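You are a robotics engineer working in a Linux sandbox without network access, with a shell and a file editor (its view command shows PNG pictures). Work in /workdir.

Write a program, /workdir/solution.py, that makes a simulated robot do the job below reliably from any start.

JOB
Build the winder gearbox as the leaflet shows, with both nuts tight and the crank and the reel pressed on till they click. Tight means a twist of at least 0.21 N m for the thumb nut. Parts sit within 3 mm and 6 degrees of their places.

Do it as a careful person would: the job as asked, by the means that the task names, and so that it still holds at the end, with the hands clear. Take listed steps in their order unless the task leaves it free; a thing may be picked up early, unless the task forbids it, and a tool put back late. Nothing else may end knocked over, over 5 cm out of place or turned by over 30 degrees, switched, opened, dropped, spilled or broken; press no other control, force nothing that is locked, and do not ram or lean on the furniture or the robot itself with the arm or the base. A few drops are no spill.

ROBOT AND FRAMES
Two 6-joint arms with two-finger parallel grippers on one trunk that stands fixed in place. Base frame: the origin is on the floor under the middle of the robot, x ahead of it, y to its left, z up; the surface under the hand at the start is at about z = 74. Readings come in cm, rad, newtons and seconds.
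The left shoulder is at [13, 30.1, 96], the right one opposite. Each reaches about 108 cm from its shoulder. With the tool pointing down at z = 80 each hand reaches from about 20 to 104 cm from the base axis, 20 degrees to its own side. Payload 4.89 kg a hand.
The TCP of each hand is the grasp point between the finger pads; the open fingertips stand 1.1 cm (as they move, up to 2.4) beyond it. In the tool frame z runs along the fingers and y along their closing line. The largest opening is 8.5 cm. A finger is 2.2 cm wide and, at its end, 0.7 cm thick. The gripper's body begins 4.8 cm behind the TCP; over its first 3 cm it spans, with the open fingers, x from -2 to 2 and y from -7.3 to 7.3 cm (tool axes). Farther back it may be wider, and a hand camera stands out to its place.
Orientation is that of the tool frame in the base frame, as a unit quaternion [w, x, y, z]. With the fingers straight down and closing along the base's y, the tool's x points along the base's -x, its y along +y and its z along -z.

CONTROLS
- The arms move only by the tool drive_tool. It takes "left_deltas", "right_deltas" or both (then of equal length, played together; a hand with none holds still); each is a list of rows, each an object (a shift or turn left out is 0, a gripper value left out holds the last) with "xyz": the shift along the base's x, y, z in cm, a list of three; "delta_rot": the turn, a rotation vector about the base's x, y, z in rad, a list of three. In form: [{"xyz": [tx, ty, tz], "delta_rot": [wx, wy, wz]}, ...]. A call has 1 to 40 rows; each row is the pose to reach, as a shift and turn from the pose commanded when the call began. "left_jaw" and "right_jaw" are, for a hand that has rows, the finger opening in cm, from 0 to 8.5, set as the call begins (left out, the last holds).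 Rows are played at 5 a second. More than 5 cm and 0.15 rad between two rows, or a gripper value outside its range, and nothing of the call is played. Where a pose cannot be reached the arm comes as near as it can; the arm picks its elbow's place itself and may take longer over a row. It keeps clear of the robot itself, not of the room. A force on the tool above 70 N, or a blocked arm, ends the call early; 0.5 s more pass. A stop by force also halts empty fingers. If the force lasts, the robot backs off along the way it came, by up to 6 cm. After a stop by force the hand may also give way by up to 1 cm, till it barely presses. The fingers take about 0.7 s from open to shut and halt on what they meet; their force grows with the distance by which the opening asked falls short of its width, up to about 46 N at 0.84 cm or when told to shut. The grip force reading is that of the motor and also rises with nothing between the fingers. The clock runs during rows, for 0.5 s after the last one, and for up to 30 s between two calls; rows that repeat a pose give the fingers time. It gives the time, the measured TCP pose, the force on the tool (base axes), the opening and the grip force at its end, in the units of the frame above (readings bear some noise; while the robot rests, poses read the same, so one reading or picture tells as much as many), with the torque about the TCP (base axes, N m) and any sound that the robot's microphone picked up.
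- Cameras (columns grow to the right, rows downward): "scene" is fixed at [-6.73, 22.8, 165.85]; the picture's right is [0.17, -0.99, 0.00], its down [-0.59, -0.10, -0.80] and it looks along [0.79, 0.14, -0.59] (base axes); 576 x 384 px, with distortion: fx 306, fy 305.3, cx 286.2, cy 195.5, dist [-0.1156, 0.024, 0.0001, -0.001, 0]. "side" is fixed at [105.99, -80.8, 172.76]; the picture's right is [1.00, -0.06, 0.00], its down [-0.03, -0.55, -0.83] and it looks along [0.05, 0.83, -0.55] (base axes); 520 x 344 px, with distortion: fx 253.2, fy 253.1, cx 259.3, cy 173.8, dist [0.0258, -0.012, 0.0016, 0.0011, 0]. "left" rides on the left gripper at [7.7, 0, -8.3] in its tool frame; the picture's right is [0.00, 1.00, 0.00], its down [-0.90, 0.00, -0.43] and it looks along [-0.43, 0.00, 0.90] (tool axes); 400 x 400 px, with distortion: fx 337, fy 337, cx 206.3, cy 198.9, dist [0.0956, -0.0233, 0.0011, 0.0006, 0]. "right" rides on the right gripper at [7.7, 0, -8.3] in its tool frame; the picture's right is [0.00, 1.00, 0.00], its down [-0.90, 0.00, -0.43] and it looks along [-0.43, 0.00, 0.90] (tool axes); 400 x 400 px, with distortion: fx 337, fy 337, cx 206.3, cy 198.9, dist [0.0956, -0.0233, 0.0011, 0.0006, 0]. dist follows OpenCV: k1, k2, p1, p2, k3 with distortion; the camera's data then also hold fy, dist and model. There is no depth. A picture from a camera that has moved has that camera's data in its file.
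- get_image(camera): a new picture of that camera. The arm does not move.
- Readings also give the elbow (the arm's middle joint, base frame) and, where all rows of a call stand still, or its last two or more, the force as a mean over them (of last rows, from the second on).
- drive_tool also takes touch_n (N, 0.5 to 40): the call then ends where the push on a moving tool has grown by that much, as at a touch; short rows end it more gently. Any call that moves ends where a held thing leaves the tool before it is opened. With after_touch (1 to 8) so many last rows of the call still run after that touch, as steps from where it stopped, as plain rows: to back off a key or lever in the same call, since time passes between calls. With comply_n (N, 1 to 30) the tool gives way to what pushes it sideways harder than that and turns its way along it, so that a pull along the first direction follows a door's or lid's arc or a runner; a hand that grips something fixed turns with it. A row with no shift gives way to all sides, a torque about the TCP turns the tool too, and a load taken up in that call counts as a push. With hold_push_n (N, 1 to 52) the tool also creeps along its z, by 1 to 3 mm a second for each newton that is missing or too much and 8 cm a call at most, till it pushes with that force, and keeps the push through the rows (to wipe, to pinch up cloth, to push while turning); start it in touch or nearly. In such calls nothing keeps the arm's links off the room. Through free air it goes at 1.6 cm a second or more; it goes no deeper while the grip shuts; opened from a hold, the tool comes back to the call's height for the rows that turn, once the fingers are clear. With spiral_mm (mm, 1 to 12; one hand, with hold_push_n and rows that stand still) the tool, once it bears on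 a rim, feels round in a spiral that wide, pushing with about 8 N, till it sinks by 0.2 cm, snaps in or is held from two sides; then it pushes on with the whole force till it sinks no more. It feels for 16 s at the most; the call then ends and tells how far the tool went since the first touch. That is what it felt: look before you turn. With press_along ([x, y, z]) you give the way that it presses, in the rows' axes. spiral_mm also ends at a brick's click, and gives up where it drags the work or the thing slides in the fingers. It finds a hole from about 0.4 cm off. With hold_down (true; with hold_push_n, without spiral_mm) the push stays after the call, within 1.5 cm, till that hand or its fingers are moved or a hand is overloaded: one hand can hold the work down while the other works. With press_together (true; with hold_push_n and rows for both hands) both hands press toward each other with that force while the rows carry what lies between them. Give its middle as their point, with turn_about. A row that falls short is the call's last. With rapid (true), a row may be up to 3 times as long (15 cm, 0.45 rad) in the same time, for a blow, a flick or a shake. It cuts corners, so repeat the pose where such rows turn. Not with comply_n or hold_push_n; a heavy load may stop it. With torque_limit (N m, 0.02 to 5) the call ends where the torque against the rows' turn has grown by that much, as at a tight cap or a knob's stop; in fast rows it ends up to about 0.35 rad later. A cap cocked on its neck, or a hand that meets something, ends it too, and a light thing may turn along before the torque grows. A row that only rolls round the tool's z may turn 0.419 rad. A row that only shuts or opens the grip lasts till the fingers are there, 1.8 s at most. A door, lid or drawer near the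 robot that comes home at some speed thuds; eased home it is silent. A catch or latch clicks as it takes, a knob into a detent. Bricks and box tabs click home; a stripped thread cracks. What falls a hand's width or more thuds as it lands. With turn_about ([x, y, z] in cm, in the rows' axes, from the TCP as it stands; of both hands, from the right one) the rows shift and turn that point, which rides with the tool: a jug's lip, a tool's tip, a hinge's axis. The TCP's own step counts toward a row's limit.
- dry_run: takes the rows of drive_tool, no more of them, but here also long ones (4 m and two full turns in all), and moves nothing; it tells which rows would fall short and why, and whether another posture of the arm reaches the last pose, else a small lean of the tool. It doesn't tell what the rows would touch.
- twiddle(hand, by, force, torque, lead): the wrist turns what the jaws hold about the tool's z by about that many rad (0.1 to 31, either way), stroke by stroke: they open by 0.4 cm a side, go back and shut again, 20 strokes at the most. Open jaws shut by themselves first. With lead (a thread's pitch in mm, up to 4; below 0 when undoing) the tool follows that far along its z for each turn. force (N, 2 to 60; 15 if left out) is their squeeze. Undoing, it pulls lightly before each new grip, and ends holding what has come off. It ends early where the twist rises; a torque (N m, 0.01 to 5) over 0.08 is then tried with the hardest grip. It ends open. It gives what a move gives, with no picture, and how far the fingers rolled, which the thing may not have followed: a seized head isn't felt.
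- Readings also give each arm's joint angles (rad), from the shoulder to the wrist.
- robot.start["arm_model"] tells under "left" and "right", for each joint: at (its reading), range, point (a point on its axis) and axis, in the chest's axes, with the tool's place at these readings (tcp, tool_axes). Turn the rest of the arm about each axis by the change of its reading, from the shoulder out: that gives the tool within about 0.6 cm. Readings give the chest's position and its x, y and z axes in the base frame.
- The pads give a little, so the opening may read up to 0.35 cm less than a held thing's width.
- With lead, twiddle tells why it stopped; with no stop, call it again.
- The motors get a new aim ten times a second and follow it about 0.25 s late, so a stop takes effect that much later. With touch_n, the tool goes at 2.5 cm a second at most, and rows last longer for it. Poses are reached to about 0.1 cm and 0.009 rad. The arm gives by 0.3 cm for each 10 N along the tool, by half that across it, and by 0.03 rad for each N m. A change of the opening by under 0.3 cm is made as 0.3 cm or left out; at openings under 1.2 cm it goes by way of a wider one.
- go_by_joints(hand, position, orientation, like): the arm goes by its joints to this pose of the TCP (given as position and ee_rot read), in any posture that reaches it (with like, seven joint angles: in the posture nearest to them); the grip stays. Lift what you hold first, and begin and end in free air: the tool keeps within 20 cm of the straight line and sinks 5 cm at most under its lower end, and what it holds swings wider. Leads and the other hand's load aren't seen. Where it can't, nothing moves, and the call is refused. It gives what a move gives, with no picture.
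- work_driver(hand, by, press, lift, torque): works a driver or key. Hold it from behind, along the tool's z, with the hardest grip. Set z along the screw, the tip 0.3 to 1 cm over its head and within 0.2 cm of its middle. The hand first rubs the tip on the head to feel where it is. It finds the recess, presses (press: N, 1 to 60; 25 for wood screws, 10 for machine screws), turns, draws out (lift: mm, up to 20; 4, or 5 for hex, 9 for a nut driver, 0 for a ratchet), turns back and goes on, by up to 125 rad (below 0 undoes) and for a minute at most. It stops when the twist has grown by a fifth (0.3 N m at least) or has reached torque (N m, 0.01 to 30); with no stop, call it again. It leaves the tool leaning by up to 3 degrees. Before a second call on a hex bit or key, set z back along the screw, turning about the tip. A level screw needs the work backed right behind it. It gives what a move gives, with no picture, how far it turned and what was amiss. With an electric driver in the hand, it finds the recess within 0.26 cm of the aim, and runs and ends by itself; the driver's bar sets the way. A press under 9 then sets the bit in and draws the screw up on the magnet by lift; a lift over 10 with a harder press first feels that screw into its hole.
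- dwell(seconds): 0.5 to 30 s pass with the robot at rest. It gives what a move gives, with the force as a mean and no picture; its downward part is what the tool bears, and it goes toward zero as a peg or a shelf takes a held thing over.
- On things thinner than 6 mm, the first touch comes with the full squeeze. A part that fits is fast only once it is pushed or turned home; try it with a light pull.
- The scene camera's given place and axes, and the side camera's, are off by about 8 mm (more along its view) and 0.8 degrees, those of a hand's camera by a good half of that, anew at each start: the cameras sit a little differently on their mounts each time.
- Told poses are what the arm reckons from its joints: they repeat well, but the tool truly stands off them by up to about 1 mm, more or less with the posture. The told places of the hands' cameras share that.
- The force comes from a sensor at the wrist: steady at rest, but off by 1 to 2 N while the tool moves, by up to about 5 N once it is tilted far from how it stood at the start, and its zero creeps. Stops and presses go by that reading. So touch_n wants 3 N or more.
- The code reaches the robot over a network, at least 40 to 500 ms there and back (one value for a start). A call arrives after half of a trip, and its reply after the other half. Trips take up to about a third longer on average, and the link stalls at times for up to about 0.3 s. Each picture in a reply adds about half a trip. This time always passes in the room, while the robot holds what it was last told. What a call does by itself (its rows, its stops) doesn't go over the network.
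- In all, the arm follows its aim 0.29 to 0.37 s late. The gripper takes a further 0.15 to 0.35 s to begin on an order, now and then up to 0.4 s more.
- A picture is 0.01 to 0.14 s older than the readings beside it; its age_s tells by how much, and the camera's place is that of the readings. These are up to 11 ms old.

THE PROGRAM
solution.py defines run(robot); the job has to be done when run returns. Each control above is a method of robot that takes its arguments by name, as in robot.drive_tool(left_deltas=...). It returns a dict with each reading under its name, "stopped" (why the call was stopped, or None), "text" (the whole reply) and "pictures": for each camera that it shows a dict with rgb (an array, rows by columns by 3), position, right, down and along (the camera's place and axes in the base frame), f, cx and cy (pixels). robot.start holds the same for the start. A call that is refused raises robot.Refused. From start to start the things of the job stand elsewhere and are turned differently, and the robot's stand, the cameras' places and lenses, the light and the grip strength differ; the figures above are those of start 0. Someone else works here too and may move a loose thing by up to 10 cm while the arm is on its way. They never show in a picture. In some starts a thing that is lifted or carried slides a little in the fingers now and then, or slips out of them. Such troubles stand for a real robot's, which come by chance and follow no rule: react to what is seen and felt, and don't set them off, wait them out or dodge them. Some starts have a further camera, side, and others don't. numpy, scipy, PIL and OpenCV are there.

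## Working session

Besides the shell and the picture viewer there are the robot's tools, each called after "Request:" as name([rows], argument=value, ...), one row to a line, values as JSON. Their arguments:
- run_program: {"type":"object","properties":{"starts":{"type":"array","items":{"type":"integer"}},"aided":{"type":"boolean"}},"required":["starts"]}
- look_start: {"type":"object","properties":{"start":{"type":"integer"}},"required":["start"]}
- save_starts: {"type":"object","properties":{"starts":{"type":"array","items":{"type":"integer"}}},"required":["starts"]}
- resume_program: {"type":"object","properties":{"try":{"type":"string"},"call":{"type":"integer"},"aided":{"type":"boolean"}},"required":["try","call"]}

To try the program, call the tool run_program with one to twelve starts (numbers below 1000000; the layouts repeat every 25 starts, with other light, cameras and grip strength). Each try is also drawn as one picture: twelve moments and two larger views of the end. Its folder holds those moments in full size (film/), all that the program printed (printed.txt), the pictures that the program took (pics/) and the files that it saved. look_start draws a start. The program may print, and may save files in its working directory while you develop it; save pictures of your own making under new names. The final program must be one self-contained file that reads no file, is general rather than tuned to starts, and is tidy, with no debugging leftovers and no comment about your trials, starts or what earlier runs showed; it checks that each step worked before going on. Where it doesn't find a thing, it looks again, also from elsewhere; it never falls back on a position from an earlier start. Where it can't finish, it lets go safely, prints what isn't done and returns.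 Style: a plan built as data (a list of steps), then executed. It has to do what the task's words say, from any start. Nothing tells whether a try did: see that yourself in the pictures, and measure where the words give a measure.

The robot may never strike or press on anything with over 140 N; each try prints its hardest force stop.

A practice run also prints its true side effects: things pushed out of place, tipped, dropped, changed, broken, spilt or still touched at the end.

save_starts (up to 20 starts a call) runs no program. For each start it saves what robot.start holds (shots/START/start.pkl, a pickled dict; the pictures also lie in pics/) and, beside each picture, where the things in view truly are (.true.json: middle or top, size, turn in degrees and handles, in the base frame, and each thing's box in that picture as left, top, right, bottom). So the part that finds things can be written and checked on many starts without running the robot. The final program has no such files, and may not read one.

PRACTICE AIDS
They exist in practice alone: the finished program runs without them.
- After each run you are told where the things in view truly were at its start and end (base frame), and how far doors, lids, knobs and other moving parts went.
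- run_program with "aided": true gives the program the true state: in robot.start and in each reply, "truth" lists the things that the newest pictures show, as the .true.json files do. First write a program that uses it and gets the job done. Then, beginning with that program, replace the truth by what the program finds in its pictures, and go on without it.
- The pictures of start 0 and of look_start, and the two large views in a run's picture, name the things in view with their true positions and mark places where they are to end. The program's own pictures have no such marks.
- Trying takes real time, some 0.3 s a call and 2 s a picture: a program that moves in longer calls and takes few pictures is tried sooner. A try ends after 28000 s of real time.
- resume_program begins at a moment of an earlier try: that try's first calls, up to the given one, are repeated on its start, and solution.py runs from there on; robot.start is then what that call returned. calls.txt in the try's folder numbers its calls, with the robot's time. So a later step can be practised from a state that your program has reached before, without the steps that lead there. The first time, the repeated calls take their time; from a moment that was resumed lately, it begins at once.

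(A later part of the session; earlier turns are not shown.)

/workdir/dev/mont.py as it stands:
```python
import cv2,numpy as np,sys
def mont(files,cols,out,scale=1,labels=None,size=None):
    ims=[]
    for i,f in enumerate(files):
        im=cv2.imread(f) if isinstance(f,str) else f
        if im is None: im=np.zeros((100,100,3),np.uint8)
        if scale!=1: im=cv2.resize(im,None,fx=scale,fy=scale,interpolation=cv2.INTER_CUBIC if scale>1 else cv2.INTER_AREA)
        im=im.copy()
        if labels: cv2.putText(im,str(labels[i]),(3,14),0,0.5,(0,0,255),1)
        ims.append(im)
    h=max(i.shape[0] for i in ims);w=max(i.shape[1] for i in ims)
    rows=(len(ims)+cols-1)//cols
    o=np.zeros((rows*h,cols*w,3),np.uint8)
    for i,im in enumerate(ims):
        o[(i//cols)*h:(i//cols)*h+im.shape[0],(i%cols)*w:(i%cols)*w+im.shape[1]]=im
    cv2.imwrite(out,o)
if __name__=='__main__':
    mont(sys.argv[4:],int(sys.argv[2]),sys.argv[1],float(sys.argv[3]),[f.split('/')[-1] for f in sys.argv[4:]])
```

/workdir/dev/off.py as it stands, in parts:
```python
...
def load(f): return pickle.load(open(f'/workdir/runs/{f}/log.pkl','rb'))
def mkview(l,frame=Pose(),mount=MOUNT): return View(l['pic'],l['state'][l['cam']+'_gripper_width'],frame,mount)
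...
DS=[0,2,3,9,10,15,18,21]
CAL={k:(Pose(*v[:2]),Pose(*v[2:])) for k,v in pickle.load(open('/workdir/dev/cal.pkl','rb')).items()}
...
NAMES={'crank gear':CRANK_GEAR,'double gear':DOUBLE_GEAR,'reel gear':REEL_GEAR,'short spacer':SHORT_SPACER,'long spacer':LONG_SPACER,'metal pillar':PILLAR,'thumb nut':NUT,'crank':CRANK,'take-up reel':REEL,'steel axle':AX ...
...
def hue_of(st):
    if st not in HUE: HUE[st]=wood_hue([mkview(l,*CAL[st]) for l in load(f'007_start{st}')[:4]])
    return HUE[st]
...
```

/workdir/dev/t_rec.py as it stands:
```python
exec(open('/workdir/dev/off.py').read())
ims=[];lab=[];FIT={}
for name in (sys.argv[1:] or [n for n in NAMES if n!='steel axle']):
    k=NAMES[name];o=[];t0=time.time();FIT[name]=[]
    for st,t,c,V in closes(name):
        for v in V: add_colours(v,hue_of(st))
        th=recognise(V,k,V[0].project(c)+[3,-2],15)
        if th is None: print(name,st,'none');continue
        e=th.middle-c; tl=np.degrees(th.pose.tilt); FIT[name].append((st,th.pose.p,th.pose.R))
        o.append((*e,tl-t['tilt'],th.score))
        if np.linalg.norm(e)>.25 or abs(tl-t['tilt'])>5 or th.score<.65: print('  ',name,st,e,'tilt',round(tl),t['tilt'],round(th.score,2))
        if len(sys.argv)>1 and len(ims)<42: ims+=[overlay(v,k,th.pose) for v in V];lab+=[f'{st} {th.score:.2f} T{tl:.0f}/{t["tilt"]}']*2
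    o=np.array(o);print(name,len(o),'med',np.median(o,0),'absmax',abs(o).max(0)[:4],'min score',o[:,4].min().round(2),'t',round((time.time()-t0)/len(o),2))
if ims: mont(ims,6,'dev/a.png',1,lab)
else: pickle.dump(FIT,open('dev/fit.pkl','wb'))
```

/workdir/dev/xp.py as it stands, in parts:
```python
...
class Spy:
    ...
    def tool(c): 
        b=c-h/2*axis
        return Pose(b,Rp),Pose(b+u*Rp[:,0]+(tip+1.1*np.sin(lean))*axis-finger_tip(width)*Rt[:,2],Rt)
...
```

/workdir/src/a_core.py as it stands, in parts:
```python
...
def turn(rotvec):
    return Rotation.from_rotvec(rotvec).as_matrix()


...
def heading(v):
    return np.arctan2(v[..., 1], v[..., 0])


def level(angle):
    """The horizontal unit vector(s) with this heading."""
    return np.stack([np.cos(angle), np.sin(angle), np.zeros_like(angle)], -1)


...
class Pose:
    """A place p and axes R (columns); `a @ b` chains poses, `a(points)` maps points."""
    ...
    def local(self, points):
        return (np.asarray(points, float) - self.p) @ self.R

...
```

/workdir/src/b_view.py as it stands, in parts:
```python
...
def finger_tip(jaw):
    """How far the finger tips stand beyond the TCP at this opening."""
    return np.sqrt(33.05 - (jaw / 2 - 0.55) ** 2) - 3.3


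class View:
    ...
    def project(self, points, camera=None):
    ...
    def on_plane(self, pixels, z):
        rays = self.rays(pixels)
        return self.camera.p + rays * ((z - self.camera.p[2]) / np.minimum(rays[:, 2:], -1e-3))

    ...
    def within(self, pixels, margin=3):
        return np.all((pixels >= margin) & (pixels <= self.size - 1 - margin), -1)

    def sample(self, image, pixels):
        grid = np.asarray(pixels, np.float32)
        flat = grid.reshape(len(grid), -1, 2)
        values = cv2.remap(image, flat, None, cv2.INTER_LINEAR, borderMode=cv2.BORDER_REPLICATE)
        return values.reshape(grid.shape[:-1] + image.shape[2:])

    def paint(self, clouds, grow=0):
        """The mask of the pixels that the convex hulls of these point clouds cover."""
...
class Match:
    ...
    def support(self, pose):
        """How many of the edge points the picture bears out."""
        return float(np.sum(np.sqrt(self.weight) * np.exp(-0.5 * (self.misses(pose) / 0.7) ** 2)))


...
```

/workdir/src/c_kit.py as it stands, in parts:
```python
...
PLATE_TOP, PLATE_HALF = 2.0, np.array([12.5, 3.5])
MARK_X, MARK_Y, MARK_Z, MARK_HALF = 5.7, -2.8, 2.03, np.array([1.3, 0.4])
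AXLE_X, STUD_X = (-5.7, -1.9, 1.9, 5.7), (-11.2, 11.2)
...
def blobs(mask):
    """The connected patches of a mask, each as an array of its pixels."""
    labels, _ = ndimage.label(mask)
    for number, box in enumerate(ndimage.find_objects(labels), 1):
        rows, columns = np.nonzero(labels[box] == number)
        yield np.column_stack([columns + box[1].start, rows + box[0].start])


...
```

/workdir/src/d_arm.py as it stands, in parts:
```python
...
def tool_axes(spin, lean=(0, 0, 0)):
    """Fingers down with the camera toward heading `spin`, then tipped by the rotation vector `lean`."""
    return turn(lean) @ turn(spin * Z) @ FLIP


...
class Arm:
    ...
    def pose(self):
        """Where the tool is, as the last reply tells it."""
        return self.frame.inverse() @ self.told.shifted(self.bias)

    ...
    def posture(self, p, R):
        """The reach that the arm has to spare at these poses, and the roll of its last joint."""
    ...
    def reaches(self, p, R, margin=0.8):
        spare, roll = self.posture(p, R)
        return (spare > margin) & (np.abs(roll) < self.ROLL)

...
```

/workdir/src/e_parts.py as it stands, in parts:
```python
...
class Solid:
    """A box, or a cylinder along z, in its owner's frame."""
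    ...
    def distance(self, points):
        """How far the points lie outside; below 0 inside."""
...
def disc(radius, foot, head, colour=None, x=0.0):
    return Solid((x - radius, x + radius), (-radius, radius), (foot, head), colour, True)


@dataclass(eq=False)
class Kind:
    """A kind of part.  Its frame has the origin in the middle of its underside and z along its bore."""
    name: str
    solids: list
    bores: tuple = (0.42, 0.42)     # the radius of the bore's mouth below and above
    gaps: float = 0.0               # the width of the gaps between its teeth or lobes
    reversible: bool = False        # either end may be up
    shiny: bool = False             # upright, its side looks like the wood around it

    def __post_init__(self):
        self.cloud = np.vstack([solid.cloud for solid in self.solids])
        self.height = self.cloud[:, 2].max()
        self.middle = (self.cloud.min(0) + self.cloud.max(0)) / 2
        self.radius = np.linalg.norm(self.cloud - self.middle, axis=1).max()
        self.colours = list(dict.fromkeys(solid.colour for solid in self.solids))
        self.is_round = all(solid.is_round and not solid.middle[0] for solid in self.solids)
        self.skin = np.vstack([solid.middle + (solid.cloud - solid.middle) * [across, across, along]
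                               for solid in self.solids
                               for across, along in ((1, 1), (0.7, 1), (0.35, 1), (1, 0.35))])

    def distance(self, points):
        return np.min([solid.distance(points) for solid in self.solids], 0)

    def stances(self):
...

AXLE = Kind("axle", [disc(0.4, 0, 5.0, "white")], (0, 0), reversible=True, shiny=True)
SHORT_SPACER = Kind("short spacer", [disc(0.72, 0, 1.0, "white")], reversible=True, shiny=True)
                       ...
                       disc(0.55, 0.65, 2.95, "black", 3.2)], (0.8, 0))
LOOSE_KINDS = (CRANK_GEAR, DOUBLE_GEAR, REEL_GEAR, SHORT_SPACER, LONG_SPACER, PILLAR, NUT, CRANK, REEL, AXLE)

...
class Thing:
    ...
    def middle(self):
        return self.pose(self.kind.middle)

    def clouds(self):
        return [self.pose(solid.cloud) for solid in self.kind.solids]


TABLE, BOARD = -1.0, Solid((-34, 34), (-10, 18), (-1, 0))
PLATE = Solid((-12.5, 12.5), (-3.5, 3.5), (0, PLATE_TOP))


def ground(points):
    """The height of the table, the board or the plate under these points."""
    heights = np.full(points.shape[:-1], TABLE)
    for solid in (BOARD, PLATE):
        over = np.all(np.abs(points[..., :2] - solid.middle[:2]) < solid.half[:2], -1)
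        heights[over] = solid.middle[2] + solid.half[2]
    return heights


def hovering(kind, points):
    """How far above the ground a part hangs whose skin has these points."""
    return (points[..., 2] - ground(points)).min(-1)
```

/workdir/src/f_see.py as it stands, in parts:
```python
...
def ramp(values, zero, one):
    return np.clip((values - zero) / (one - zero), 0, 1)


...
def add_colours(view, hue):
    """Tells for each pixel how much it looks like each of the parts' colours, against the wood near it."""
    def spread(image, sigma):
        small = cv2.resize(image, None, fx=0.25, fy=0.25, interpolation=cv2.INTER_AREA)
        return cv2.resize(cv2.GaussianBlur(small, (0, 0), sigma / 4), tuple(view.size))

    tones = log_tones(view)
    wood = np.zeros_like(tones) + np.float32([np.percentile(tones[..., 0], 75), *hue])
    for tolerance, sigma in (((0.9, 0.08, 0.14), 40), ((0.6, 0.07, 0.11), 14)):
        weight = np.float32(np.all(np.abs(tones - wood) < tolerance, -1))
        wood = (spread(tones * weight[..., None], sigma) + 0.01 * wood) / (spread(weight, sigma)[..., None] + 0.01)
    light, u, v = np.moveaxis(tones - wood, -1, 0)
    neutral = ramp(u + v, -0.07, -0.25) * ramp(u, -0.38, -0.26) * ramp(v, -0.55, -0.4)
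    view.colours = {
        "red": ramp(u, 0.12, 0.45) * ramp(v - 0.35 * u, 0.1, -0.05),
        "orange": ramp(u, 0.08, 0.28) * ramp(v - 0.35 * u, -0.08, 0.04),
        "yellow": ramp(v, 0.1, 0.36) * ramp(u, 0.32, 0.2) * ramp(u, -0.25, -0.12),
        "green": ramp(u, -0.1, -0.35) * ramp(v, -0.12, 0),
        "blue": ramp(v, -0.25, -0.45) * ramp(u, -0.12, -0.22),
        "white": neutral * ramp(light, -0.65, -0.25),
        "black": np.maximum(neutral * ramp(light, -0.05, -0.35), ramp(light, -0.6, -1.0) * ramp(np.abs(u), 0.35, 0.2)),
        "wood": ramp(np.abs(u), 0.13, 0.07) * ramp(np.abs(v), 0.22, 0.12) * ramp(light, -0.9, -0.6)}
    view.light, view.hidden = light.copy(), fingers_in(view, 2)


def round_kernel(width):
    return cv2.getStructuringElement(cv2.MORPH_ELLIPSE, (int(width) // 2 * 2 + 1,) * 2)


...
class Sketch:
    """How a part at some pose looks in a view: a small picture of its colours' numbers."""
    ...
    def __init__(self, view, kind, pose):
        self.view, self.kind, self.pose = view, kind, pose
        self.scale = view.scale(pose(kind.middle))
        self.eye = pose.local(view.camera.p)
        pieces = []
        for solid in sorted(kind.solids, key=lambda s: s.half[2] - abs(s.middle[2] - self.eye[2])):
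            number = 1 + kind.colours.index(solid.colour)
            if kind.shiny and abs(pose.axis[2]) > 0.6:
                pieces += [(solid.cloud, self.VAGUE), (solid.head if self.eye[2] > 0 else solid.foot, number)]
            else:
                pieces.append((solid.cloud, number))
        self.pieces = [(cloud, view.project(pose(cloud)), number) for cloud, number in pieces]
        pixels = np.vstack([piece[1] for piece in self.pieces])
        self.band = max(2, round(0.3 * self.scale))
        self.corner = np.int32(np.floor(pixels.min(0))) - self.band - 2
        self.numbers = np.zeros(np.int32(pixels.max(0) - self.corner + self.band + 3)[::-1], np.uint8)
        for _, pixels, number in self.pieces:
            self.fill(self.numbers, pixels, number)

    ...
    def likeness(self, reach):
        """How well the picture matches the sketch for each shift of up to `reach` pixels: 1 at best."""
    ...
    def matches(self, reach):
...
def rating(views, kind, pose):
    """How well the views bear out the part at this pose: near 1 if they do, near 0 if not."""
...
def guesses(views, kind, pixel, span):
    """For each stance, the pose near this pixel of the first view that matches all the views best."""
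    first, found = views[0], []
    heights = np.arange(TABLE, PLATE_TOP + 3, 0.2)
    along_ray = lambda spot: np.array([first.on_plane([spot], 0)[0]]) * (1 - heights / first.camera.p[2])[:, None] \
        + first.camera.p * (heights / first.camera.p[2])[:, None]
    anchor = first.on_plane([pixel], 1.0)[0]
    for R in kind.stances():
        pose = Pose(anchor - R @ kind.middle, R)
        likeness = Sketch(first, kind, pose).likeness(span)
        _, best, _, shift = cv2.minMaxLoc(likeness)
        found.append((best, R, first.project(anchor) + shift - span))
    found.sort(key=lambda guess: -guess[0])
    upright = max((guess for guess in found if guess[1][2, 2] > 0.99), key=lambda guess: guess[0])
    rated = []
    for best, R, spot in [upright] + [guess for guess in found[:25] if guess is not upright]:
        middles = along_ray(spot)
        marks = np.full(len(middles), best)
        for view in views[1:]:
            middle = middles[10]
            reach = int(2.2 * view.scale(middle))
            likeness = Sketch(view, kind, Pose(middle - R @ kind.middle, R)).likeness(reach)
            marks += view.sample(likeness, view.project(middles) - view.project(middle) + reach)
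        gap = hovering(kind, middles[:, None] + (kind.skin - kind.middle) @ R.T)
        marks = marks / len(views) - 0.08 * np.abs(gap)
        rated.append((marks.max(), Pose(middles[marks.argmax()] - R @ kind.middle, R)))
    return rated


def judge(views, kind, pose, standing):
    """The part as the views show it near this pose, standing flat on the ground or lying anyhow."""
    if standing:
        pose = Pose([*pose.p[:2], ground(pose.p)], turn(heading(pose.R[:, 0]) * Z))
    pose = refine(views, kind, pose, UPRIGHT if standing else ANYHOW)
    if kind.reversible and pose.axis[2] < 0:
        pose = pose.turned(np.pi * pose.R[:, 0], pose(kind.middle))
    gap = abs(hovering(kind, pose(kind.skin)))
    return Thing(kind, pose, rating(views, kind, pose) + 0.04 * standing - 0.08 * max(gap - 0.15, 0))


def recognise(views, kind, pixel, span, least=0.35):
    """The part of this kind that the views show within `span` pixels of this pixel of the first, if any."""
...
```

```bash
cd /workdir
python3 - <<'E'
s=open('src/e_parts.py').read()
a=s.index('@dataclass(eq=False)\nclass Kind'); b=s.index('    def __post_init__')
s=s[:a]+'''@dataclass
class Band:
    """A stretch of a part, from `foot` to `head`, that the fingers may take across its `width`."""
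    width: float
    foot: float
    head: float
    floor: float = -np.inf          # the fingers must stay above this height
    spread: float = 0.15            # half the width over which a pad must bear on it
    x: float = 0.0
    cost: float = 0.0


@dataclass(eq=False)
class Kind:
    """A kind of part.  Its frame has the origin in the middle of its underside and z along its bore."""
    name: str
    solids: list
    bands: tuple = ()
    bores: tuple = (0.42, 0.42)     # the radius of the bore's mouth below and above
    gaps: float = 0.0               # the width of the gaps between its teeth or lobes
    reversible: bool = False        # either end may be up
    shiny: bool = False             # upright, its side looks like the wood around it

'''+s[b:]
a=s.index('AXLE = Kind'); b=s.index('LOOSE_KINDS')
s=s[:a]+'''WHEEL = Band(5.1, 0.05, 0.75, spread=0.4, cost=0.3)
AXLE = Kind("axle", [disc(0.4, 0, 5.0, "white")], [Band(0.8, 2.4, 4.9)], (0, 0), reversible=True, shiny=True)
SHORT_SPACER = Kind("short spacer", [disc(0.72, 0, 1.0, "white")], [Band(1.4, 0.05, 0.95)], reversible=True, shiny=True)
LONG_SPACER = Kind("long spacer", [disc(0.68, 0, 2.0, "green")], [Band(1.4, 0.05, 1.95)], reversible=True)
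PILLAR = Kind("pillar", [disc(0.92, 0, 3.1, "white")], [Band(1.8, 0.05, 3.05)], reversible=True, shiny=True)
CRANK_GEAR = Kind("crank gear", [disc(1.5, 0, 0.8, "red"), disc(0.7, 0.8, 5.05, "red")],
                  [Band(1.4, 1.0, 5.0, floor=1.2)], gaps=0.7)
DOUBLE_GEAR = Kind("double gear", [disc(2.5, 0, 0.8, "yellow"), disc(1.55, 0.8, 1.8, "yellow"), disc(0.7, 1.8, 2.0, "yellow")],
                   [Band(3.15, 1.1, 1.8, floor=1.12, spread=0.4), WHEEL], gaps=0.7)
REEL_GEAR = Kind("reel gear", [disc(2.45, 0, 0.7, "blue"), disc(0.65, 0.7, 3.1, "blue")],
                 [Band(1.4, 1.0, 3.0, floor=1.2), WHEEL], gaps=0.7)
NUT = Kind("thumb nut", [disc(1.33, 0.55, 1.5, "black"), disc(0.8, 0, 0.55, "yellow")],
           [Band(2.8, 0.6, 1.45, spread=0.4)], gaps=0.7)
REEL = Kind("reel", [disc(2.6, 1.95, 2.2, "white"), disc(2.6, 0, 0.25, "white"), disc(1.5, 0.25, 1.95, "white")],
            [Band(5.2, 1.2, 2.2, spread=0.3)], (0.8, 0))
CRANK = Kind("crank", [disc(1.1, 0, 1.4, "orange"), Solid((1.0, 3.8), (-0.65, 0.65), (0.05, 0.65), "orange"),
                       disc(0.55, 0.65, 2.95, "black", 3.2)],
             [Band(2.2, 0.05, 1.4), Band(1.1, 1.0, 2.85, x=3.2)], (0.8, 0))
COVER = Kind("cover", [Solid((-12.5, 12.5), (-2.6, 2.6), (0, 0.6), "teal")], [Band(5.2, 0, 0.6, spread=0.7)], (0, 0))
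'''+s[b:]
s=s.replace('''PLATE = Solid((-12.5, 12.5), (-3.5, 3.5), (0, PLATE_TOP))
''','''PLATE = Solid((-12.5, 12.5), (-3.5, 3.5), (0, PLATE_TOP))
RACK = Solid((-30.8, -15.5), (12.4, 14.6), (0, 1.2))
RACK_HOLES = [np.array([x, 13.5, 0]) for x in (-17.15, -21.15, -25.15, -29.15)]
COVER_REST = np.array([0, 12, 1.2])
FIXTURES = Thing(Kind("kit", [PLATE, RACK, Solid((-13.2, 13.2), (-4.2, 4.2), (0, 1.7))]
                      + [disc(0.4, PLATE_TOP, 7.2, x=x) for x in STUD_X]
                      + [Solid((x - 0.8, x + 0.8), (9.6, 14.4), (0, 1.2)) for x in (-8, 8)]
                      + [Solid((x - 1.3, x + 1.3), (-3.2, -2.4), (1.9, MARK_Z), colour)
                         for x, colour in ((-MARK_X, "red"), (MARK_X, "blue"))]), Pose())
''')
open('src/e_parts.py','w').write(s)
s=open('src/f_see.py').read()
s=s.replace('''        "white": neutral''','''        "teal": ramp(u, -0.08, -0.2),
        "white": neutral''')
s+='''

ZONE = Solid((-46, 46), (-16, 27), (-5, 10))       # where loose parts may lie


def spot_things(views, kinds, known, near=None, least=0.5):
    """The parts of these kinds that the first view shows besides the known things, fitted to all the views."""
    first, things = views[0], []
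    scale = first.scale(first.on_plane([first.centre], 0)[0])
    for colour in dict.fromkeys(kind.colours[0] for kind in kinds):
        alike = (colour, None, "white", "black", "teal") if colour in ("white", "black") else (colour,)
        taken = [thing.pose(solid.cloud) for thing in known for solid in thing.kind.solids if solid.colour in alike]
        mask = np.uint8((first.colours[colour] > 0.5) & ~first.hidden & ~first.paint(taken, 3))
        mask = cv2.morphologyEx(mask, cv2.MORPH_OPEN, round_kernel(0.9 * scale if colour == "black" else 1)) > 0
        waiting = list(blobs(mask))
        while waiting:
            pixels = waiting.pop()
            spot = first.on_plane([pixels.mean(0)], 0.5)[0]
            area, extent = len(pixels) / first.scale(spot) ** 2, np.ptp(pixels, axis=0).max() / first.scale(spot)
            if ZONE.distance(spot) > 0 or (near is not None and np.linalg.norm((spot - near[0])[:2]) > near[1]):
                continue
            found = [recognise(views, kind, pixels.mean(0), int(first.scale(spot) * max(0.4 * extent, 0.6 * kind.radius)))
                     for kind in kinds if kind.colours[0] == colour
                     and 0.13 * kind.radius ** 2 < area and 0.6 * kind.radius < extent < 4 * kind.radius + 1]
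            best = max((thing for thing in found if thing), key=lambda thing: thing.score, default=None)
            if best and best.score > least:
                things.append(best)
                rest = np.zeros_like(mask)
                rest[pixels[:, 1], pixels[:, 0]] = True
                waiting += [blob for blob in blobs(rest & ~first.paint(best.clouds(), 3)) if len(blob) < 0.8 * len(pixels)]
    return things


def spot_clutter(views, known):
    """Boxes round whatever else stands about: patches of the table that no view shows as bare wood."""
    xs, ys = np.arange(-56, 56, 0.5), np.arange(-13, 26, 0.5)
    cells = np.dstack([*np.meshgrid(xs, ys), np.zeros((len(ys), len(xs)))])
    cells[..., 2] = ground(cells)
    seen, bare = np.zeros((2, len(ys), len(xs)), bool)
    for view in views:
        pixels = view.project(cells)
        covered = view.hidden | view.paint([cloud for thing in known for cloud in thing.clouds()], 5)
        shown = view.within(pixels) & (view.sample(np.float32(covered), pixels) < 0.1)
        seen |= shown
        bare |= shown & (view.sample(view.colours["wood"], pixels) > 0.5)
    clutter = []
    for patch in blobs(cv2.morphologyEx(np.uint8(seen & ~bare), cv2.MORPH_OPEN, np.ones((3, 3), np.uint8))):
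        centre, size, angle = cv2.minAreaRect(np.float32(cells[patch[:, 1], patch[:, 0], :2]))
        x, y = np.array(size) / 2 + 0.4
        box = Solid((-x, x), (-y, y), (TABLE, min(1 + 1.2 * min(x, y), 7.0)))
        clutter.append(Thing(Kind("clutter", [box]), Pose([*centre, 0], turn(np.radians(angle) * Z))))
    return clutter
'''
open('src/f_see.py','w').write(s)
E
cat > dev/t_sur.py <<'E'
exec(open('/workdir/dev/off.py').read())
W={}
for st in DS:
    L=load(f'007_start{st}');f,m=CAL[st];t0=time.time()
    V=[mkview(l,f,m) for l in L if l['name']=='survey']
    known=[FIXTURES,Thing(COVER,Pose(COVER_REST))]+[Thing(AXLE,Pose(p)) for p in RACK_HOLES]
    things=[]
    for v in V:
        add_colours(v,hue_of(st)); things+=spot_things([v],LOOSE_KINDS,known,least=.4)
    keep=[]
    for t in sorted(things,key=lambda t:-t.score):
        if all(np.linalg.norm((t.middle-k.middle)[:2])>max(1.2,.7*max(t.kind.radius,k.kind.radius)) for k in keep): keep.append(t)
    s='';used=[]
    for t in L[0]['known']:
        if t['name'] in NAMES and t['name']!='steel axle':
            c=f.local(t['centre']);k=min(keep,key=lambda k:np.linalg.norm(k.middle-c));e=np.linalg.norm(k.middle-c);used.append(k)
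            if e>.5 or k.kind is not NAMES[t['name']] or k.score<.6 or abs(np.degrees(k.pose.tilt)-t['tilt'])>12: s+=f"\n   {t['name']} {c.round(0)} T{t['tilt']} -> {k.kind.name} e{e:.1f} T{np.degrees(k.pose.tilt):.0f} {k.score:.2f}"
    good=[k for k in keep if k.score>.5];cl=spot_clutter(V,known+good);W[st]=[(k.kind.name,k.pose.p,k.pose.R) for k in good]
    print(st,round(time.time()-t0),s,'\n   extra',[(k.kind.name,k.middle.round(0).tolist(),round(k.score,2)) for k in keep if k not in used])
    print('   clutter',[(c.middle[:2].round(0).tolist(),(2*c.kind.solids[0].half).round(0).tolist()) for c in cl])
E
python3 dev/t_sur.py
```

```text
0 23  
   extra [('axle', [23.0, 8.0, 2.0], 0.64), ('axle', [-39.0, 11.0, 2.0], 0.62), ('double gear', [-41.0, 22.0, -0.0], np.float64(0.59)), ('pillar', [-36.0, 13.0, 1.0], 0.57), ('reel gear', [-8.0, -9.0, 3.0], 0.53), ('reel', [-42.0, 15.0, 0.0], 0.5), ('axle', [16.0, -14.0, 1.0], 0.5), ('pillar', [-39.0, 14.0, 0.0], 0.48), ('thumb nut', [-37.0, 13.0, 1.0], 0.47), ('short spacer', [39.0, 21.0, -0.0], 0.46), ('axle', [39.0, 23.0, 1.0], 0.46), ('axle', [-7.0, -13.0, 1.0], 0.41)]
   clutter [([43.0, 20.0], [13.0, 13.0, 8.0])]
2 23  
   extra [('double gear', [-41.0, 22.0, -0.0], np.float64(0.64)), ('short spacer', [-35.0, -3.0, -0.0], 0.61), ('axle', [-38.0, 13.0, 2.0], 0.6), ('crank gear', [-20.0, -11.0, 1.0], 0.59), ('short spacer', [-35.0, -2.0, -0.0], 0.56), ('pillar', [-40.0, 14.0, 1.0], 0.55), ('axle', [-37.0, 22.0, 2.0], 0.54), ('double gear', [-30.0, -7.0, 3.0], 0.52), ('axle', [-37.0, 19.0, 2.0], 0.51)]
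   clutter [([40.0, 18.0], [16.0, 9.0, 7.0]), ([-42.0, 12.0], [2.0, 3.0, 3.0])]
3 28  
   extra [('axle', [-39.0, 11.0, 2.0], 0.64), ('double gear', [-41.0, 23.0, -0.0], np.float64(0.6)), ('axle', [-17.0, 21.0, 2.0], 0.58), ('reel', [-40.0, 15.0, 2.0], np.float64(0.58)), ('axle', [23.0, 14.0, 2.0], 0.57), ('short spacer', [-32.0, -11.0, -0.0], 0.55), ('axle', [22.0, 22.0, 1.0], 0.54), ('short spacer', [41.0, 26.0, -0.0], 0.53), ('axle', [39.0, 19.0, 2.0], 0.52), ('thumb nut', [-37.0, 14.0, 1.0], 0.52), ('axle', [9.0, 22.0, 1.0], 0.52), ('axle', [-6.0, 21.0, 1.0], 0.51), ('thumb nut', [-15.0, 27.0, 0.0], 0.48), ('thumb nut', [1.0, 26.0, 0.0], 0.46), ('thumb nut', [-9.0, 26.0, 0.0], 0.46), ('crank gear', [-14.0, -2.0, 3.0], 0.46), ('thumb nut', [2.0, 26.0, 0.0], 0.43), ('axle', [-46.0, -13.0, 1.0], 0.42)]
   clutter [([44.0, 20.0], [13.0, 15.0, 8.0]), ([-12.0, 25.0], [2.0, 11.0, 3.0]), ([-3.0, 25.0], [2.0, 5.0, 3.0]), ([6.0, 25.0], [1.0, 3.0, 3.0])]
9 31  
   extra [('double gear', [-41.0, 22.0, -0.0], np.float64(0.65)), ('axle', [-20.0, 10.0, 2.0], 0.64), ('axle', [15.0, 23.0, 1.0], 0.64), ('axle', [-18.0, 11.0, 2.0], 0.6), ('axle', [-39.0, 11.0, 2.0], 0.6), ('pillar', [9.0, 19.0, 2.0], 0.6), ('axle', [11.0, 16.0, 2.0], 0.57), ('crank gear', [-7.0, -9.0, 3.0], 0.55), ('pillar', [-38.0, 13.0, 1.0], 0.53), ('axle', [-38.0, 10.0, 2.0], 0.53), ('axle', [16.0, -14.0, 1.0], 0.53), ('reel', [14.0, 27.0, 2.0], np.float64(0.51)), ('thumb nut', [37.0, 15.0, 0.0], 0.5), ('thumb nut', [14.0, 18.0, 1.0], 0.49), ('axle', [36.0, 19.0, 1.0], 0.47), ('axle', [35.0, 17.0, 2.0], 0.47), ('double gear', [-39.0, 22.0, 1.0], 0.43)]
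   clutter [([43.0, 19.0], [13.0, 13.0, 8.0]), ([-43.0, 15.0], [2.0, 2.0, 3.0])]
10 23  
   extra [('axle', [39.0, 17.0, 2.0], 0.67), ('axle', [14.0, 20.0, 2.0], 0.65), ('axle', [-39.0, 11.0, 2.0], 0.63), ('axle', [-38.0, 10.0, 2.0], 0.62), ('double gear', [-41.0, 22.0, -0.0], np.float64(0.59)), ('pillar', [-37.0, 13.0, 1.0], 0.58), ('reel', [-41.0, 15.0, 1.0], 0.5), ('pillar', [-39.0, 14.0, 0.0], 0.49), ('axle', [8.0, 23.0, 2.0], 0.47), ('axle', [15.0, -14.0, 1.0], 0.45), ('reel gear', [-7.0, -10.0, 3.0], 0.43)]
   clutter [([43.0, 20.0], [13.0, 13.0, 8.0]), ([-43.0, 16.0], [2.0, 2.0, 3.0])]
15 20 
   crank [29. -6.  1.] T94 -> crank e1.4 T95 0.75 
   extra [('axle', [38.0, 17.0, 2.0], 0.64), ('axle', [-39.0, 10.0, 2.0], 0.61), ('double gear', [-38.0, 20.0, 1.0], np.float64(0.59)), ('reel', [-40.0, 15.0, 2.0], 0.58), ('thumb nut', [-37.0, 13.0, 1.0], 0.47), ('thumb nut', [29.0, -5.0, 1.0], 0.45), ('thumb nut', [26.0, 19.0, -0.0], 0.45), ('double gear', [-40.0, 19.0, 2.0], 0.44), ('axle', [-25.0, -14.0, 2.0], 0.42), ('short spacer', [24.0, 18.0, 1.0], 0.41)]
   clutter [([-38.0, 13.0], [2.0, 2.0, 3.0]), ([44.0, 20.0], [13.0, 14.0, 8.0])]
18 22 
   crank [ 26. -10.   1.] T93 -> crank e1.0 T92 0.80 
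   extra [('axle', [39.0, 17.0, 2.0], 0.68), ('axle', [-38.0, 10.0, 2.0], 0.64), ('double gear', [-41.0, 22.0, -0.0], np.float64(0.62)), ('pillar', [-38.0, 13.0, 1.0], 0.61), ('axle', [-36.0, 14.0, 2.0], 0.61), ('reel', [-41.0, 15.0, 1.0], 0.5), ('thumb nut', [13.0, 22.0, 1.0], 0.48), ('double gear', [-40.0, 20.0, 1.0], np.float64(0.42))]
   clutter [([44.0, 20.0], [13.0, 14.0, 8.0])]
21 19  
   extra [('double gear', [-41.0, 22.0, -0.0], np.float64(0.64)), ('axle', [-39.0, 11.0, 2.0], 0.6), ('axle', [-35.0, 13.0, 2.0], 0.59), ('axle', [-3.0, -5.0, 2.0], 0.55), ('axle', [-38.0, 11.0, 2.0], 0.54), ('thumb nut', [22.0, -3.0, 1.0], 0.51), ('thumb nut', [18.0, 18.0, 1.0], 0.48), ('thumb nut', [-37.0, 13.0, 1.0], 0.48), ('axle', [44.0, 23.0, 1.0], 0.43), ('double gear', [-19.0, 7.0, 2.0], 0.4)]
   clutter [([-54.0, -4.0], [2.0, 3.0, 3.0]), ([43.0, 19.0], [13.0, 13.0, 8.0]), ([-41.0, 15.0], [3.0, 6.0, 4.0])]
```

```bash
cd /workdir; cat > dev/t_sur.py <<'E'
exec(open('/workdir/dev/off.py').read())
from multiprocessing import Pool
def parts(v,t):
    sk=Sketch(v,t.kind,t.pose);m=sk.matches(1.5); return float(sk.likeness(0)[0,0]),sum(x.support(t.pose) for x in m)/(sum(x.count for x in m)+3)
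def job(st):
    cv2.setNumThreads(1)
    L=load(f'007_start{st}');f,m=CAL[st];t0=time.time()
    V=[mkview(l,f,m) for l in L if l['name']=='survey']
    known=[FIXTURES,Thing(COVER,Pose(COVER_REST))]+[Thing(AXLE,Pose(p)) for p in RACK_HOLES]
    things=[]
    for v in V:
        add_colours(v,hue_of(st)); found=spot_things([v],[k for k in LOOSE_KINDS if k is not AXLE],known,least=.4)
        for t in found: t.info=parts(v,t)
        things+=found
    keep=[]
    for t in sorted(things,key=lambda t:-t.score):
        if all(np.linalg.norm((t.middle-k.middle)[:2])>max(1.2,.7*max(t.kind.radius,k.kind.radius)) for k in keep): keep.append(t)
    out=[]
    for k in keep:
        T=[t for t in L[0]['known'] if NAMES.get(t['name']) is k.kind and np.linalg.norm(f.local(t['centre'])-k.middle)<1.5]
        out.append((k.kind.name,bool(T),k.score,*k.info,np.degrees(k.pose.tilt),st,*k.middle))
    return out,time.time()-t0
R=Pool(2).map(job,DS);O=[o for r,_ in R for o in r];print([round(t) for _,t in R])
for k in LOOSE_KINDS:
    T=sorted([o for o in O if o[0]==k.name and o[1]],key=lambda o:o[2]);F=sorted([o for o in O if o[0]==k.name and not o[1]],key=lambda o:-o[2])
    f=lambda o:f"{o[2]:.2f}({o[3]:.2f},{o[4]:.2f},T{o[5]:.0f},s{o[6]}@{o[7]:.0f},{o[8]:.0f})"
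    print(k.name,len(T),'TRUE',*map(f,T[:3]),'\n      FALSE',*map(f,F[:4]))
E
python3 dev/t_sur.py
```

```text
[19, 23, 24, 24, 19, 18, 23, 18]
crank gear 8 TRUE 0.79(0.84,0.55,T0,s0@-21,-8) 0.82(0.85,0.76,T96,s21@-39,1) 0.83(0.87,0.76,T20,s2@-22,-12) 
      FALSE 0.59(0.64,0.45,T69,s2@-20,-11) 0.55(0.61,0.43,T53,s9@-7,-9) 0.46(0.48,0.41,T55,s3@-14,-2)
double gear 16 TRUE 0.86(0.90,0.61,T0,s15@-20,-6) 0.86(0.92,0.74,T18,s10@-36,-5) 0.87(0.92,0.76,T18,s0@-35,4) 
      FALSE 0.65(0.69,0.62,T5,s9@-41,22) 0.64(0.69,0.57,T5,s2@-41,22) 0.64(0.68,0.59,T6,s21@-41,22) 0.62(0.68,0.54,T6,s18@-41,22)
reel gear 8 TRUE 0.77(0.89,0.51,T19,s15@4,-11) 0.78(0.88,0.41,T0,s0@-11,-10) 0.78(0.88,0.55,T17,s3@-30,-12) 
      FALSE 0.53(0.55,0.46,T76,s0@-8,-9) 0.43(0.46,0.35,T63,s10@-7,-10)
short spacer 16 TRUE 0.84(0.85,0.81,T88,s21@35,-8) 0.87(0.90,0.68,T0,s15@33,9) 0.89(0.89,0.75,T0,s15@11,-7) 
      FALSE 0.61(0.59,0.66,T38,s2@-35,-3) 0.56(0.52,0.64,T33,s2@-35,-2) 0.55(0.57,0.52,T36,s3@-32,-11) 0.52(0.47,0.62,T75,s18@-40,15)
long spacer 8 TRUE 0.84(0.84,0.83,T4,s21@21,-11) 0.84(0.83,0.86,T5,s18@31,2) 0.85(0.86,0.83,T6,s2@-1,-11) 
      FALSE
pillar 16 TRUE 0.66(0.71,0.54,T90,s3@36,-4) 0.71(0.75,0.63,T89,s21@36,-2) 0.71(0.80,0.52,T90,s9@18,-12) 
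      FALSE 0.64(0.55,0.85,T57,s3@-16,24) 0.62(0.67,0.49,T36,s9@14,24) 0.62(0.72,0.39,T35,s18@-36,13) 0.61(0.71,0.36,T34,s10@-36,13)
thumb nut 16 TRUE 0.75(0.75,0.77,T87,s18@35,-7) 0.76(0.81,0.64,T60,s2@35,-1) 0.76(0.80,0.67,T9,s21@26,-11) 
      FALSE 0.51(0.53,0.47,T70,s21@22,-3) 0.50(0.47,0.57,T90,s9@37,15) 0.49(0.54,0.40,T34,s9@14,18) 0.48(0.49,0.46,T130,s18@13,22)
crank 8 TRUE 0.75(0.81,0.59,T95,s15@30,-7) 0.80(0.86,0.75,T92,s18@26,-10) 0.81(0.84,0.74,T89,s0@30,-9) 
      FALSE
reel 8 TRUE 0.90(0.92,0.72,T0,s9@11,21) 0.92(0.90,0.84,T0,s2@19,22) 0.92(0.94,0.88,T20,s10@29,19) 
      FALSE 0.59(0.62,0.50,T127,s15@-39,13) 0.58(0.54,0.67,T87,s15@-40,15) 0.58(0.56,0.62,T93,s3@-40,15) 0.57(0.63,0.45,T69,s9@-39,13)
axle 0 TRUE 
      FALSE
```

```bash
cd /workdir; python3 - <<'E'
s=open('src/f_see.py').read()
s=s.replace('''                pieces += [(solid.cloud, self.VAGUE), (solid.head if self.eye[2] > 0 else solid.foot, number)]
''','''                pieces += [(solid.cloud, self.VAGUE), (solid.head if self.eye[2] > 0 else solid.foot, number)]
            elif kind.shiny:
                pieces += [(solid.cloud, self.VAGUE), (solid.cloud * [0.88, 0.88, 1], number)]
''')
s=s.replace('''    gap = abs(hovering(kind, pose(kind.skin)))
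    return Thing(kind, pose, rating(views, kind, pose) + 0.04 * standing - 0.08 * max(gap - 0.15, 0))
''','''    return Thing(kind, pose, rating(views, kind, pose) + 0.05 * standing - unrest(kind, pose))
''')
s=s.replace('''def judge(views''','''def unrest(kind, pose):
    """A penalty for a pose in which the part would hang in the air, stick in the ground or fall over."""
    skin = pose(kind.skin)
    gaps = skin[:, 2] - ground(skin)
    feet = cv2.convexHull(np.float32(skin[gaps < gaps.min() + 0.35, :2]))
    overhang = -cv2.pointPolygonTest(feet, pose(kind.balance)[:2].tolist(), True)
    return float(0.08 * max(abs(gaps.min()) - 0.15, 0) + 0.1 * ramp(overhang, 0.3, 0.8))


def judge(views''').replace("hovering(kind, middles","hovering(middles")
open('src/f_see.py','w').write(s)
s=open('src/e_parts.py').read()
s=s.replace("def hovering(kind, points)","def hovering(points)")
s=s.replace('''        self.radius = np''','''        self.balance = np.average([s.middle for s in self.solids], 0, [s.half.prod() for s in self.solids])
        self.radius = np''')
open('src/e_parts.py','w').write(s)
E
python3 dev/t_sur.py | cut -c1-150; python3 dev/t_rec.py
```

```text
[19, 22, 23, 25, 21, 18, 24, 19]
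crank gear 8 TRUE 0.80(0.84,0.55,T0,s0@-21,-8) 0.82(0.85,0.76,T96,s21@-39,1) 0.83(0.87,0.76,T20,s2@-22,-12) 
      FALSE 0.57(0.64,0.45,T69,s2@-20,-11) 0.55(0.61,0.43,T53,s9@-7,-9) 0.46(0.48,0.41,T55,s3@-14,-2)
double gear 16 TRUE 0.86(0.92,0.74,T18,s10@-36,-5) 0.87(0.90,0.61,T0,s15@-20,-6) 0.87(0.92,0.76,T18,s0@-35,4) 
      FALSE 0.65(0.65,0.46,T0,s2@-41,22) 0.65(0.69,0.62,T5,s9@-41,22) 0.64(0.68,0.59,T6,s21@-41,22) 0.62(0.68,0.54,T6,s18@-41,22)
reel gear 8 TRUE 0.77(0.89,0.51,T19,s15@4,-11) 0.78(0.88,0.55,T17,s3@-30,-12) 0.79(0.88,0.41,T0,s0@-11,-10) 
      FALSE 0.53(0.55,0.46,T76,s0@-8,-9) 0.40(0.46,0.28,T74,s10@-6,-11)
short spacer 16 TRUE 0.83(0.90,0.65,T86,s21@35,-8) 0.88(0.90,0.68,T0,s15@33,9) 0.90(0.89,0.75,T0,s15@11,-7) 
      FALSE 0.61(0.58,0.66,T41,s2@-35,-2) 0.60(0.57,0.66,T34,s2@-35,-4) 0.56(0.41,0.73,T0,s2@-37,-3) 0.55(0.57,0.52,T36,s3@-32,-11)
long spacer 8 TRUE 0.84(0.83,0.86,T5,s18@31,2) 0.85(0.81,0.75,T0,s21@21,-11) 0.85(0.86,0.83,T6,s2@-1,-11) 
      FALSE
pillar 16 TRUE 0.77(0.82,0.64,T88,s3@36,-4) 0.80(0.84,0.73,T88,s21@36,-2) 0.85(0.87,0.79,T85,s21@37,8) 
      FALSE 0.62(0.67,0.49,T36,s9@14,24) 0.62(0.72,0.39,T35,s18@-36,13) 0.61(0.71,0.36,T34,s10@-36,13) 0.59(0.57,0.49,T0,s10@-37,13)
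thumb nut 16 TRUE 0.75(0.75,0.77,T87,s18@35,-7) 0.76(0.81,0.64,T60,s2@35,-1) 0.76(0.80,0.67,T9,s21@26,-11) 
      FALSE 0.52(0.39,0.80,T131,s3@-37,14) 0.51(0.53,0.47,T70,s21@22,-3) 0.50(0.47,0.57,T90,s9@37,15) 0.48(0.49,0.46,T130,s18@13,22)
crank 8 TRUE 0.75(0.81,0.59,T95,s15@30,-7) 0.77(0.82,0.66,T115,s18@26,-10) 0.80(0.85,0.74,T87,s0@30,-9) 
      FALSE
reel 8 TRUE 0.91(0.92,0.72,T0,s9@11,21) 0.92(0.94,0.88,T20,s10@29,19) 0.93(0.95,0.88,T17,s0@-4,19) 
      FALSE 0.68(0.77,0.50,T111,s21@17,19) 0.65(0.72,0.49,T62,s9@12,18) 0.58(0.54,0.67,T87,s15@-40,15) 0.58(0.56,0.62,T93,s3@-40,15)
axle 0 TRUE 
      FALSE
crank gear 8 med [-0.025  0.003  0.031  0.     0.829] absmax [0.159 0.128 0.102 0.552] min score 0.8 t 0.44
double gear 16 med [0.013 0.009 0.019 0.    0.857] absmax [0.098 0.136 0.088 1.521] min score 0.81 t 0.5
reel gear 8 med [0.03  0.018 0.023 0.    0.815] absmax [0.093 0.102 0.107 0.194] min score 0.79 t 0.48
short spacer 16 med [-0.002 -0.004  0.019  0.     0.929] absmax [0.123 0.094 0.176 3.177] min score 0.81 t 0.27
long spacer 8 med [-0.034  0.005  0.033  0.     0.832] absmax [0.113 0.051 0.09  4.663] min score 0.79 t 0.29
   metal pillar 9 [-0.075  0.107  0.093] tilt 85 90 0.77
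metal pillar 16 med [-0.016 -0.017  0.072  0.     0.928] absmax [0.102 0.107 0.139 5.1  ] min score 0.69 t 0.32
   thumb nut 21 [ 0.006 -0.085 -0.016] tilt 14 17 0.62
thumb nut 16 med [ 0.006 -0.005  0.032  0.     0.723] absmax [0.132 0.085 0.198 3.098] min score 0.62 t 0.55
crank 8 med [ 0.057 -0.028  0.012 -0.247  0.829] absmax [0.186 0.126 0.039 3.579] min score 0.78 t 2.1
take-up reel 8 med [-0.001  0.007  0.005  0.     0.934] absmax [0.129 0.074 0.08  1.129] min score 0.92 t 0.43
```

```bash
cd /workdir; python3 - <<'E'
s=open('src/f_see.py').read()
s=s.replace("np.maximum(neutral * ramp(light, -0.05, -0.35),","np.maximum(neutral * ramp(light, 0.1, -0.15),")
s=s.replace('''def spot_things(''','''def shown(view, points):
    """Whether the view shows nearly all of these points."""
    pixels = view.project(points)
    return np.mean(view.within(pixels) & (view.sample(np.float32(view.hidden), pixels) < 0.5)) > 0.85


def spot_things(''').replace('''                things.append(best)
''','''                things += [best] if shown(first, best.pose(best.kind.cloud)) else []
''')
open('src/f_see.py','w').write(s)
E
cat > src/g_grasp.py <<'E'
# ---------------------------------------------------------------- room for the hand, and grips

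def mirrored(rows):
    return np.array([[sx * x, sy * y, z] for x, y, z in rows for sx in (-1, 1) for sy in (-1, 1)])


def finger_points(jaw):
    """Points on the fingers in the tool frame, the corners of the tips first."""
    y, tip = jaw / 2, finger_tip(jaw)
    return mirrored([(1.1, y, tip), (1.1, y + 0.7, tip), (0.4, y, tip), (0.4, y + 0.7, tip)]
                    + [(1.1, y + out, tip - back) for back in (0.6, 1.3, 2.2, 3.2) for out in (0, 0.7)]
                    + [(0.8, y + 1.35, tip - 1.2), (0.9, y + 1.6, tip - 2.3), (0.9, y + 1.6, tip - 3.5)])


def body_points(jaw):
    """Points on the knuckles, the gripper's body, the camera and the wrist in the tool frame."""
    y, tip = jaw / 2, finger_tip(jaw)
    ring = level(np.linspace(0, 2 * np.pi, 12, endpoint=False))
    return np.vstack([mirrored([(1.8, y + 1.4, tip - 4.0), (1.8, 0.8 * y + 3.1, tip - 4.3), (1.8, 5 + 0.5 * y, -4),
                                (1.8, 6.3 + 0.25 * y, -6.5), (1.8, 1.2, -4.8), (1.8, 3.5, -4.8)]),
                      [[x, side, z] for x, z in ((-5.3, -6.6), (-5.7, -10), (6.5, -8), (9, -8.2), (10, -11))
                       for side in (-2.2, 0, 2.2)],
                      3.8 * ring - 7.8 * Z, 4.5 * ring - 13 * Z, 6 * ring - 18 * Z, 7 * ring - 25 * Z])


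def carried(p, R, points):
    """These points of the tool frame at each of the tool's poses."""
    return p[..., None, :] + np.einsum("...ij,nj->...ni", R, points)


class Terrain:
    """The height of everything on the bench, with its outline widened by each of three margins."""
    CORNER, CELL, SHAPE = np.array([-65.0, -35.0]), 0.125, (720, 1040)
    TIGHT, LOOSE, WIDE = 0.15, 0.55, 1.3

    def __init__(self, things):
        clouds = sorted([BOARD.cloud] + [cloud for thing in things for cloud in thing.clouds()], key=lambda c: c[:, 2].max())
        ys = self.CORNER[1] + self.CELL * np.arange(self.SHAPE[0])
        back = np.clip(2.4 * (ys - 26), TABLE, 30)        # the leaflet and the partition behind the board
        self.maps = {}
        for margin in (self.TIGHT, self.LOOSE, self.WIDE):
            heights = np.full(self.SHAPE, TABLE, np.float32)
            for cloud in clouds:
                hull = cv2.convexHull(np.int32((cloud[:, :2] - self.CORNER) / self.CELL + 0.5))
                cv2.fillConvexPoly(heights, hull, cloud[:, 2].max())
                cv2.polylines(heights, [hull], True, cloud[:, 2].max(), int(2 * margin / self.CELL))
            self.maps[margin] = np.maximum(heights, back[:, None])

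    def above(self, points, margin):
        """How high the lowest of each set of points stands over what is under it."""
        cells = np.int32((points[..., :2] - self.CORNER) / self.CELL + 0.5)
        rows, columns = np.clip(cells[..., 1], 0, self.SHAPE[0] - 1), np.clip(cells[..., 0], 0, self.SHAPE[1] - 1)
        return (points[..., 2] - self.maps[margin][rows, columns]).min(-1)

    def room(self, p, R, jaws, margin):
        """The hand's least height over everything, at each pose of the tool."""
        fingers = np.vstack([finger_points(jaw) for jaw in jaws])
        return np.minimum(self.above(carried(p, R, fingers), margin),
                          self.above(carried(p, R, body_points(max(jaws))), self.WIDE) - 0.3)


@dataclass
class Grip:
    tool: Pose          # the tool in the part's frame
    width: float
    opening: float      # the opening before it is taken and after it is let go
    pitch: float        # the angle between the fingers and the part's axis


def band_grips(kind, band, pitch, turns):
    """The tool's poses in the part's frame that take this band at this pitch, and what each costs."""
    R = tool_axes(0.0, pitch * Y)
    reach = 0.8 + abs(np.sin(pitch))
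    tips = np.array([[u, 0, v] for u in np.arange(-reach, reach + 0.01, reach / 6)
                     for v in np.arange(band.foot - 1.6, band.head + 1.2, 0.1 if abs(pitch) < 0.4 else 0.2)])
    line = np.array([[[u, 0, v] for v in np.linspace(band.foot, band.head, 12)] for u in (-band.spread, band.spread)])
    on_pad = (line[None] - tips[:, None, None]) @ R
    depth = np.minimum(1.1 - np.abs(on_pad[..., 0]), np.minimum(-on_pad[..., 2], on_pad[..., 2] + 3.3))
    length = band.head - band.foot
    hold = np.clip(depth / 0.25, 0, 1).min(1).mean(1) * length / min(length, 2.0)
    cost = 3 * (1 - np.minimum(hold, 1)) + 0.5 * np.abs(on_pad[..., 0].mean((1, 2))) + 0.7 * abs(pitch) + band.cost
    p = tips - finger_tip(band.width) * R[:, 2]
    good = (hold > 0.2) & (carried(p, R, finger_points(band.width)[:8])[..., 2].min(-1) >= band.floor)
    spins = Rotation.from_rotvec(turns[:, None] * Z).as_matrix()
    return ((p[good] @ spins.transpose(0, 2, 1)).reshape(-1, 3) + band.x * X,
            np.repeat(spins @ R, good.sum(), 0), np.tile(cost[good], len(turns)))


def rated_grips(thing, terrain, arm, pitches, extra_cost=None):
    """The grips by which the arm can take the thing, the best first."""
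    kind, rated = thing.kind, []
    turns = np.linspace(0, 2 * np.pi, 2 if kind is COVER else 24, endpoint=False)
    if kind.is_round:
        turns = turns + heading(thing.pose.local(thing.pose.p + np.cross(Y, thing.pose.axis) if thing.pose.tilt < 0.1
                                                 else thing.pose.p + Z))
    for band in kind.bands:
        for pitch in pitches:
            p, R, cost = band_grips(kind, band, pitch, turns)
            where, axes = thing.pose(p), thing.pose.R @ R
            able = (axes[:, 2, 2] < -0.45) & arm.reaches(where + 2 * Z, axes) & arm.reaches(where, axes)
            able[able] = terrain.above(carried(where[able], axes[able], finger_points(band.width)[:8]), terrain.TIGHT) > 0.1
            if not able.any():
                continue
            p, R, cost, where, axes = (column[able] for column in (p, R, cost, where, axes))
            cost = cost + 0.6 * (1 + axes[:, 2, 2]) + np.abs(axes[:, 2, 1]) + 0.06 * np.abs(arm.posture(where, axes)[1])
            cost = cost + (extra_cost(p, R, band, pitch) if extra_cost else 0)
            rated += [(cost[i], p[i], R[i], band, pitch) for i in np.argsort(cost)[:600]]
    rated.sort(key=lambda row: row[0])
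    found = []
    for first in range(0, len(rated), 500):
        chunk = rated[first:first + 500]
        for band in kind.bands:
            rows = [row for row in chunk if row[3] is band]
            if rows:
                found += checked_grips(thing, terrain, band, rows)
        found.sort(key=lambda row: row[0])
        while found and (first + 500 >= len(rated) or found[0][0] <= chunk[-1][0]):
            yield found.pop(0)


def checked_grips(thing, terrain, band, rows):
    """Those of the grips whose way in is free of the part itself and of its neighbours."""
    cost, p, R = (np.array([row[i] for row in rows]) for i in range(3))
    found = []
    for spare, penalty in ((1.8, 0.0), (0.9, 0.4)):
        opening = min(band.width + spare, 8.5)
        way = np.stack([p - back * R[:, :, 2] for back in (0, 1.2, 2.4, 3.6)])
        hand = np.vstack([finger_points(opening), body_points(opening)[:24]])
        own = np.minimum(thing.kind.distance(carried(way, R, hand)).min((0, 2)),
                         thing.kind.distance(carried(p, R, finger_points(band.width + 0.6))).min(1))
        where, axes = thing.pose(way), thing.pose.R @ R
        tight, loose = (terrain.room(where, axes, (band.width, opening), margin).min(0)
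                        for margin in (terrain.TIGHT, terrain.LOOSE))
        total = cost + penalty + 5 * np.maximum(0.25 - tight, 0) + 0.5 * (loose < 0.1)
        found += [(total[i], Grip(Pose(p[i], R[i]), band.width, opening, rows[i][4]))
                  for i in np.nonzero((own > 0.2) & (tight > 0.1))[0]]
    return found


STEEPEST = np.radians([-60, 48])        # the tool's pitch over a flat top, camera above and camera below


def setting_down(pitch):
    """The part's axes when it is put down as nearly upright as a grip at this pitch allows."""
    return np.clip(pitch, *STEEPEST) - pitch


def drop_height(kind, p, R, width, pitch):
    """How far above a flat top a part must be let go, so that the hand in this grip stays clear of the top."""
    lean = Rotation.from_rotvec(-setting_down(pitch) * R[..., 1]).as_matrix()
    hand = carried(p, R, np.vstack([finger_points(width)[:8], body_points(width)[24:39]]))
    up = lean[..., 2, :]
    return np.maximum(0.15 + (up @ kind.cloud.T).min(-1) - np.einsum("...ni,...i->...n", hand, up).min(-1), 0)
E
python3 - <<'E'
exec(open('/workdir/dev/off.py').read())
R=tool_axes(0.0,0.5*Y);print(R, (R@[7.7,0,-8.3]))
E
```

```text
[[ 0.878  0.    -0.479]
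 [ 0.    -1.     0.   ]
 [-0.479  0.    -0.878]] [10.737  0.     3.592]
```

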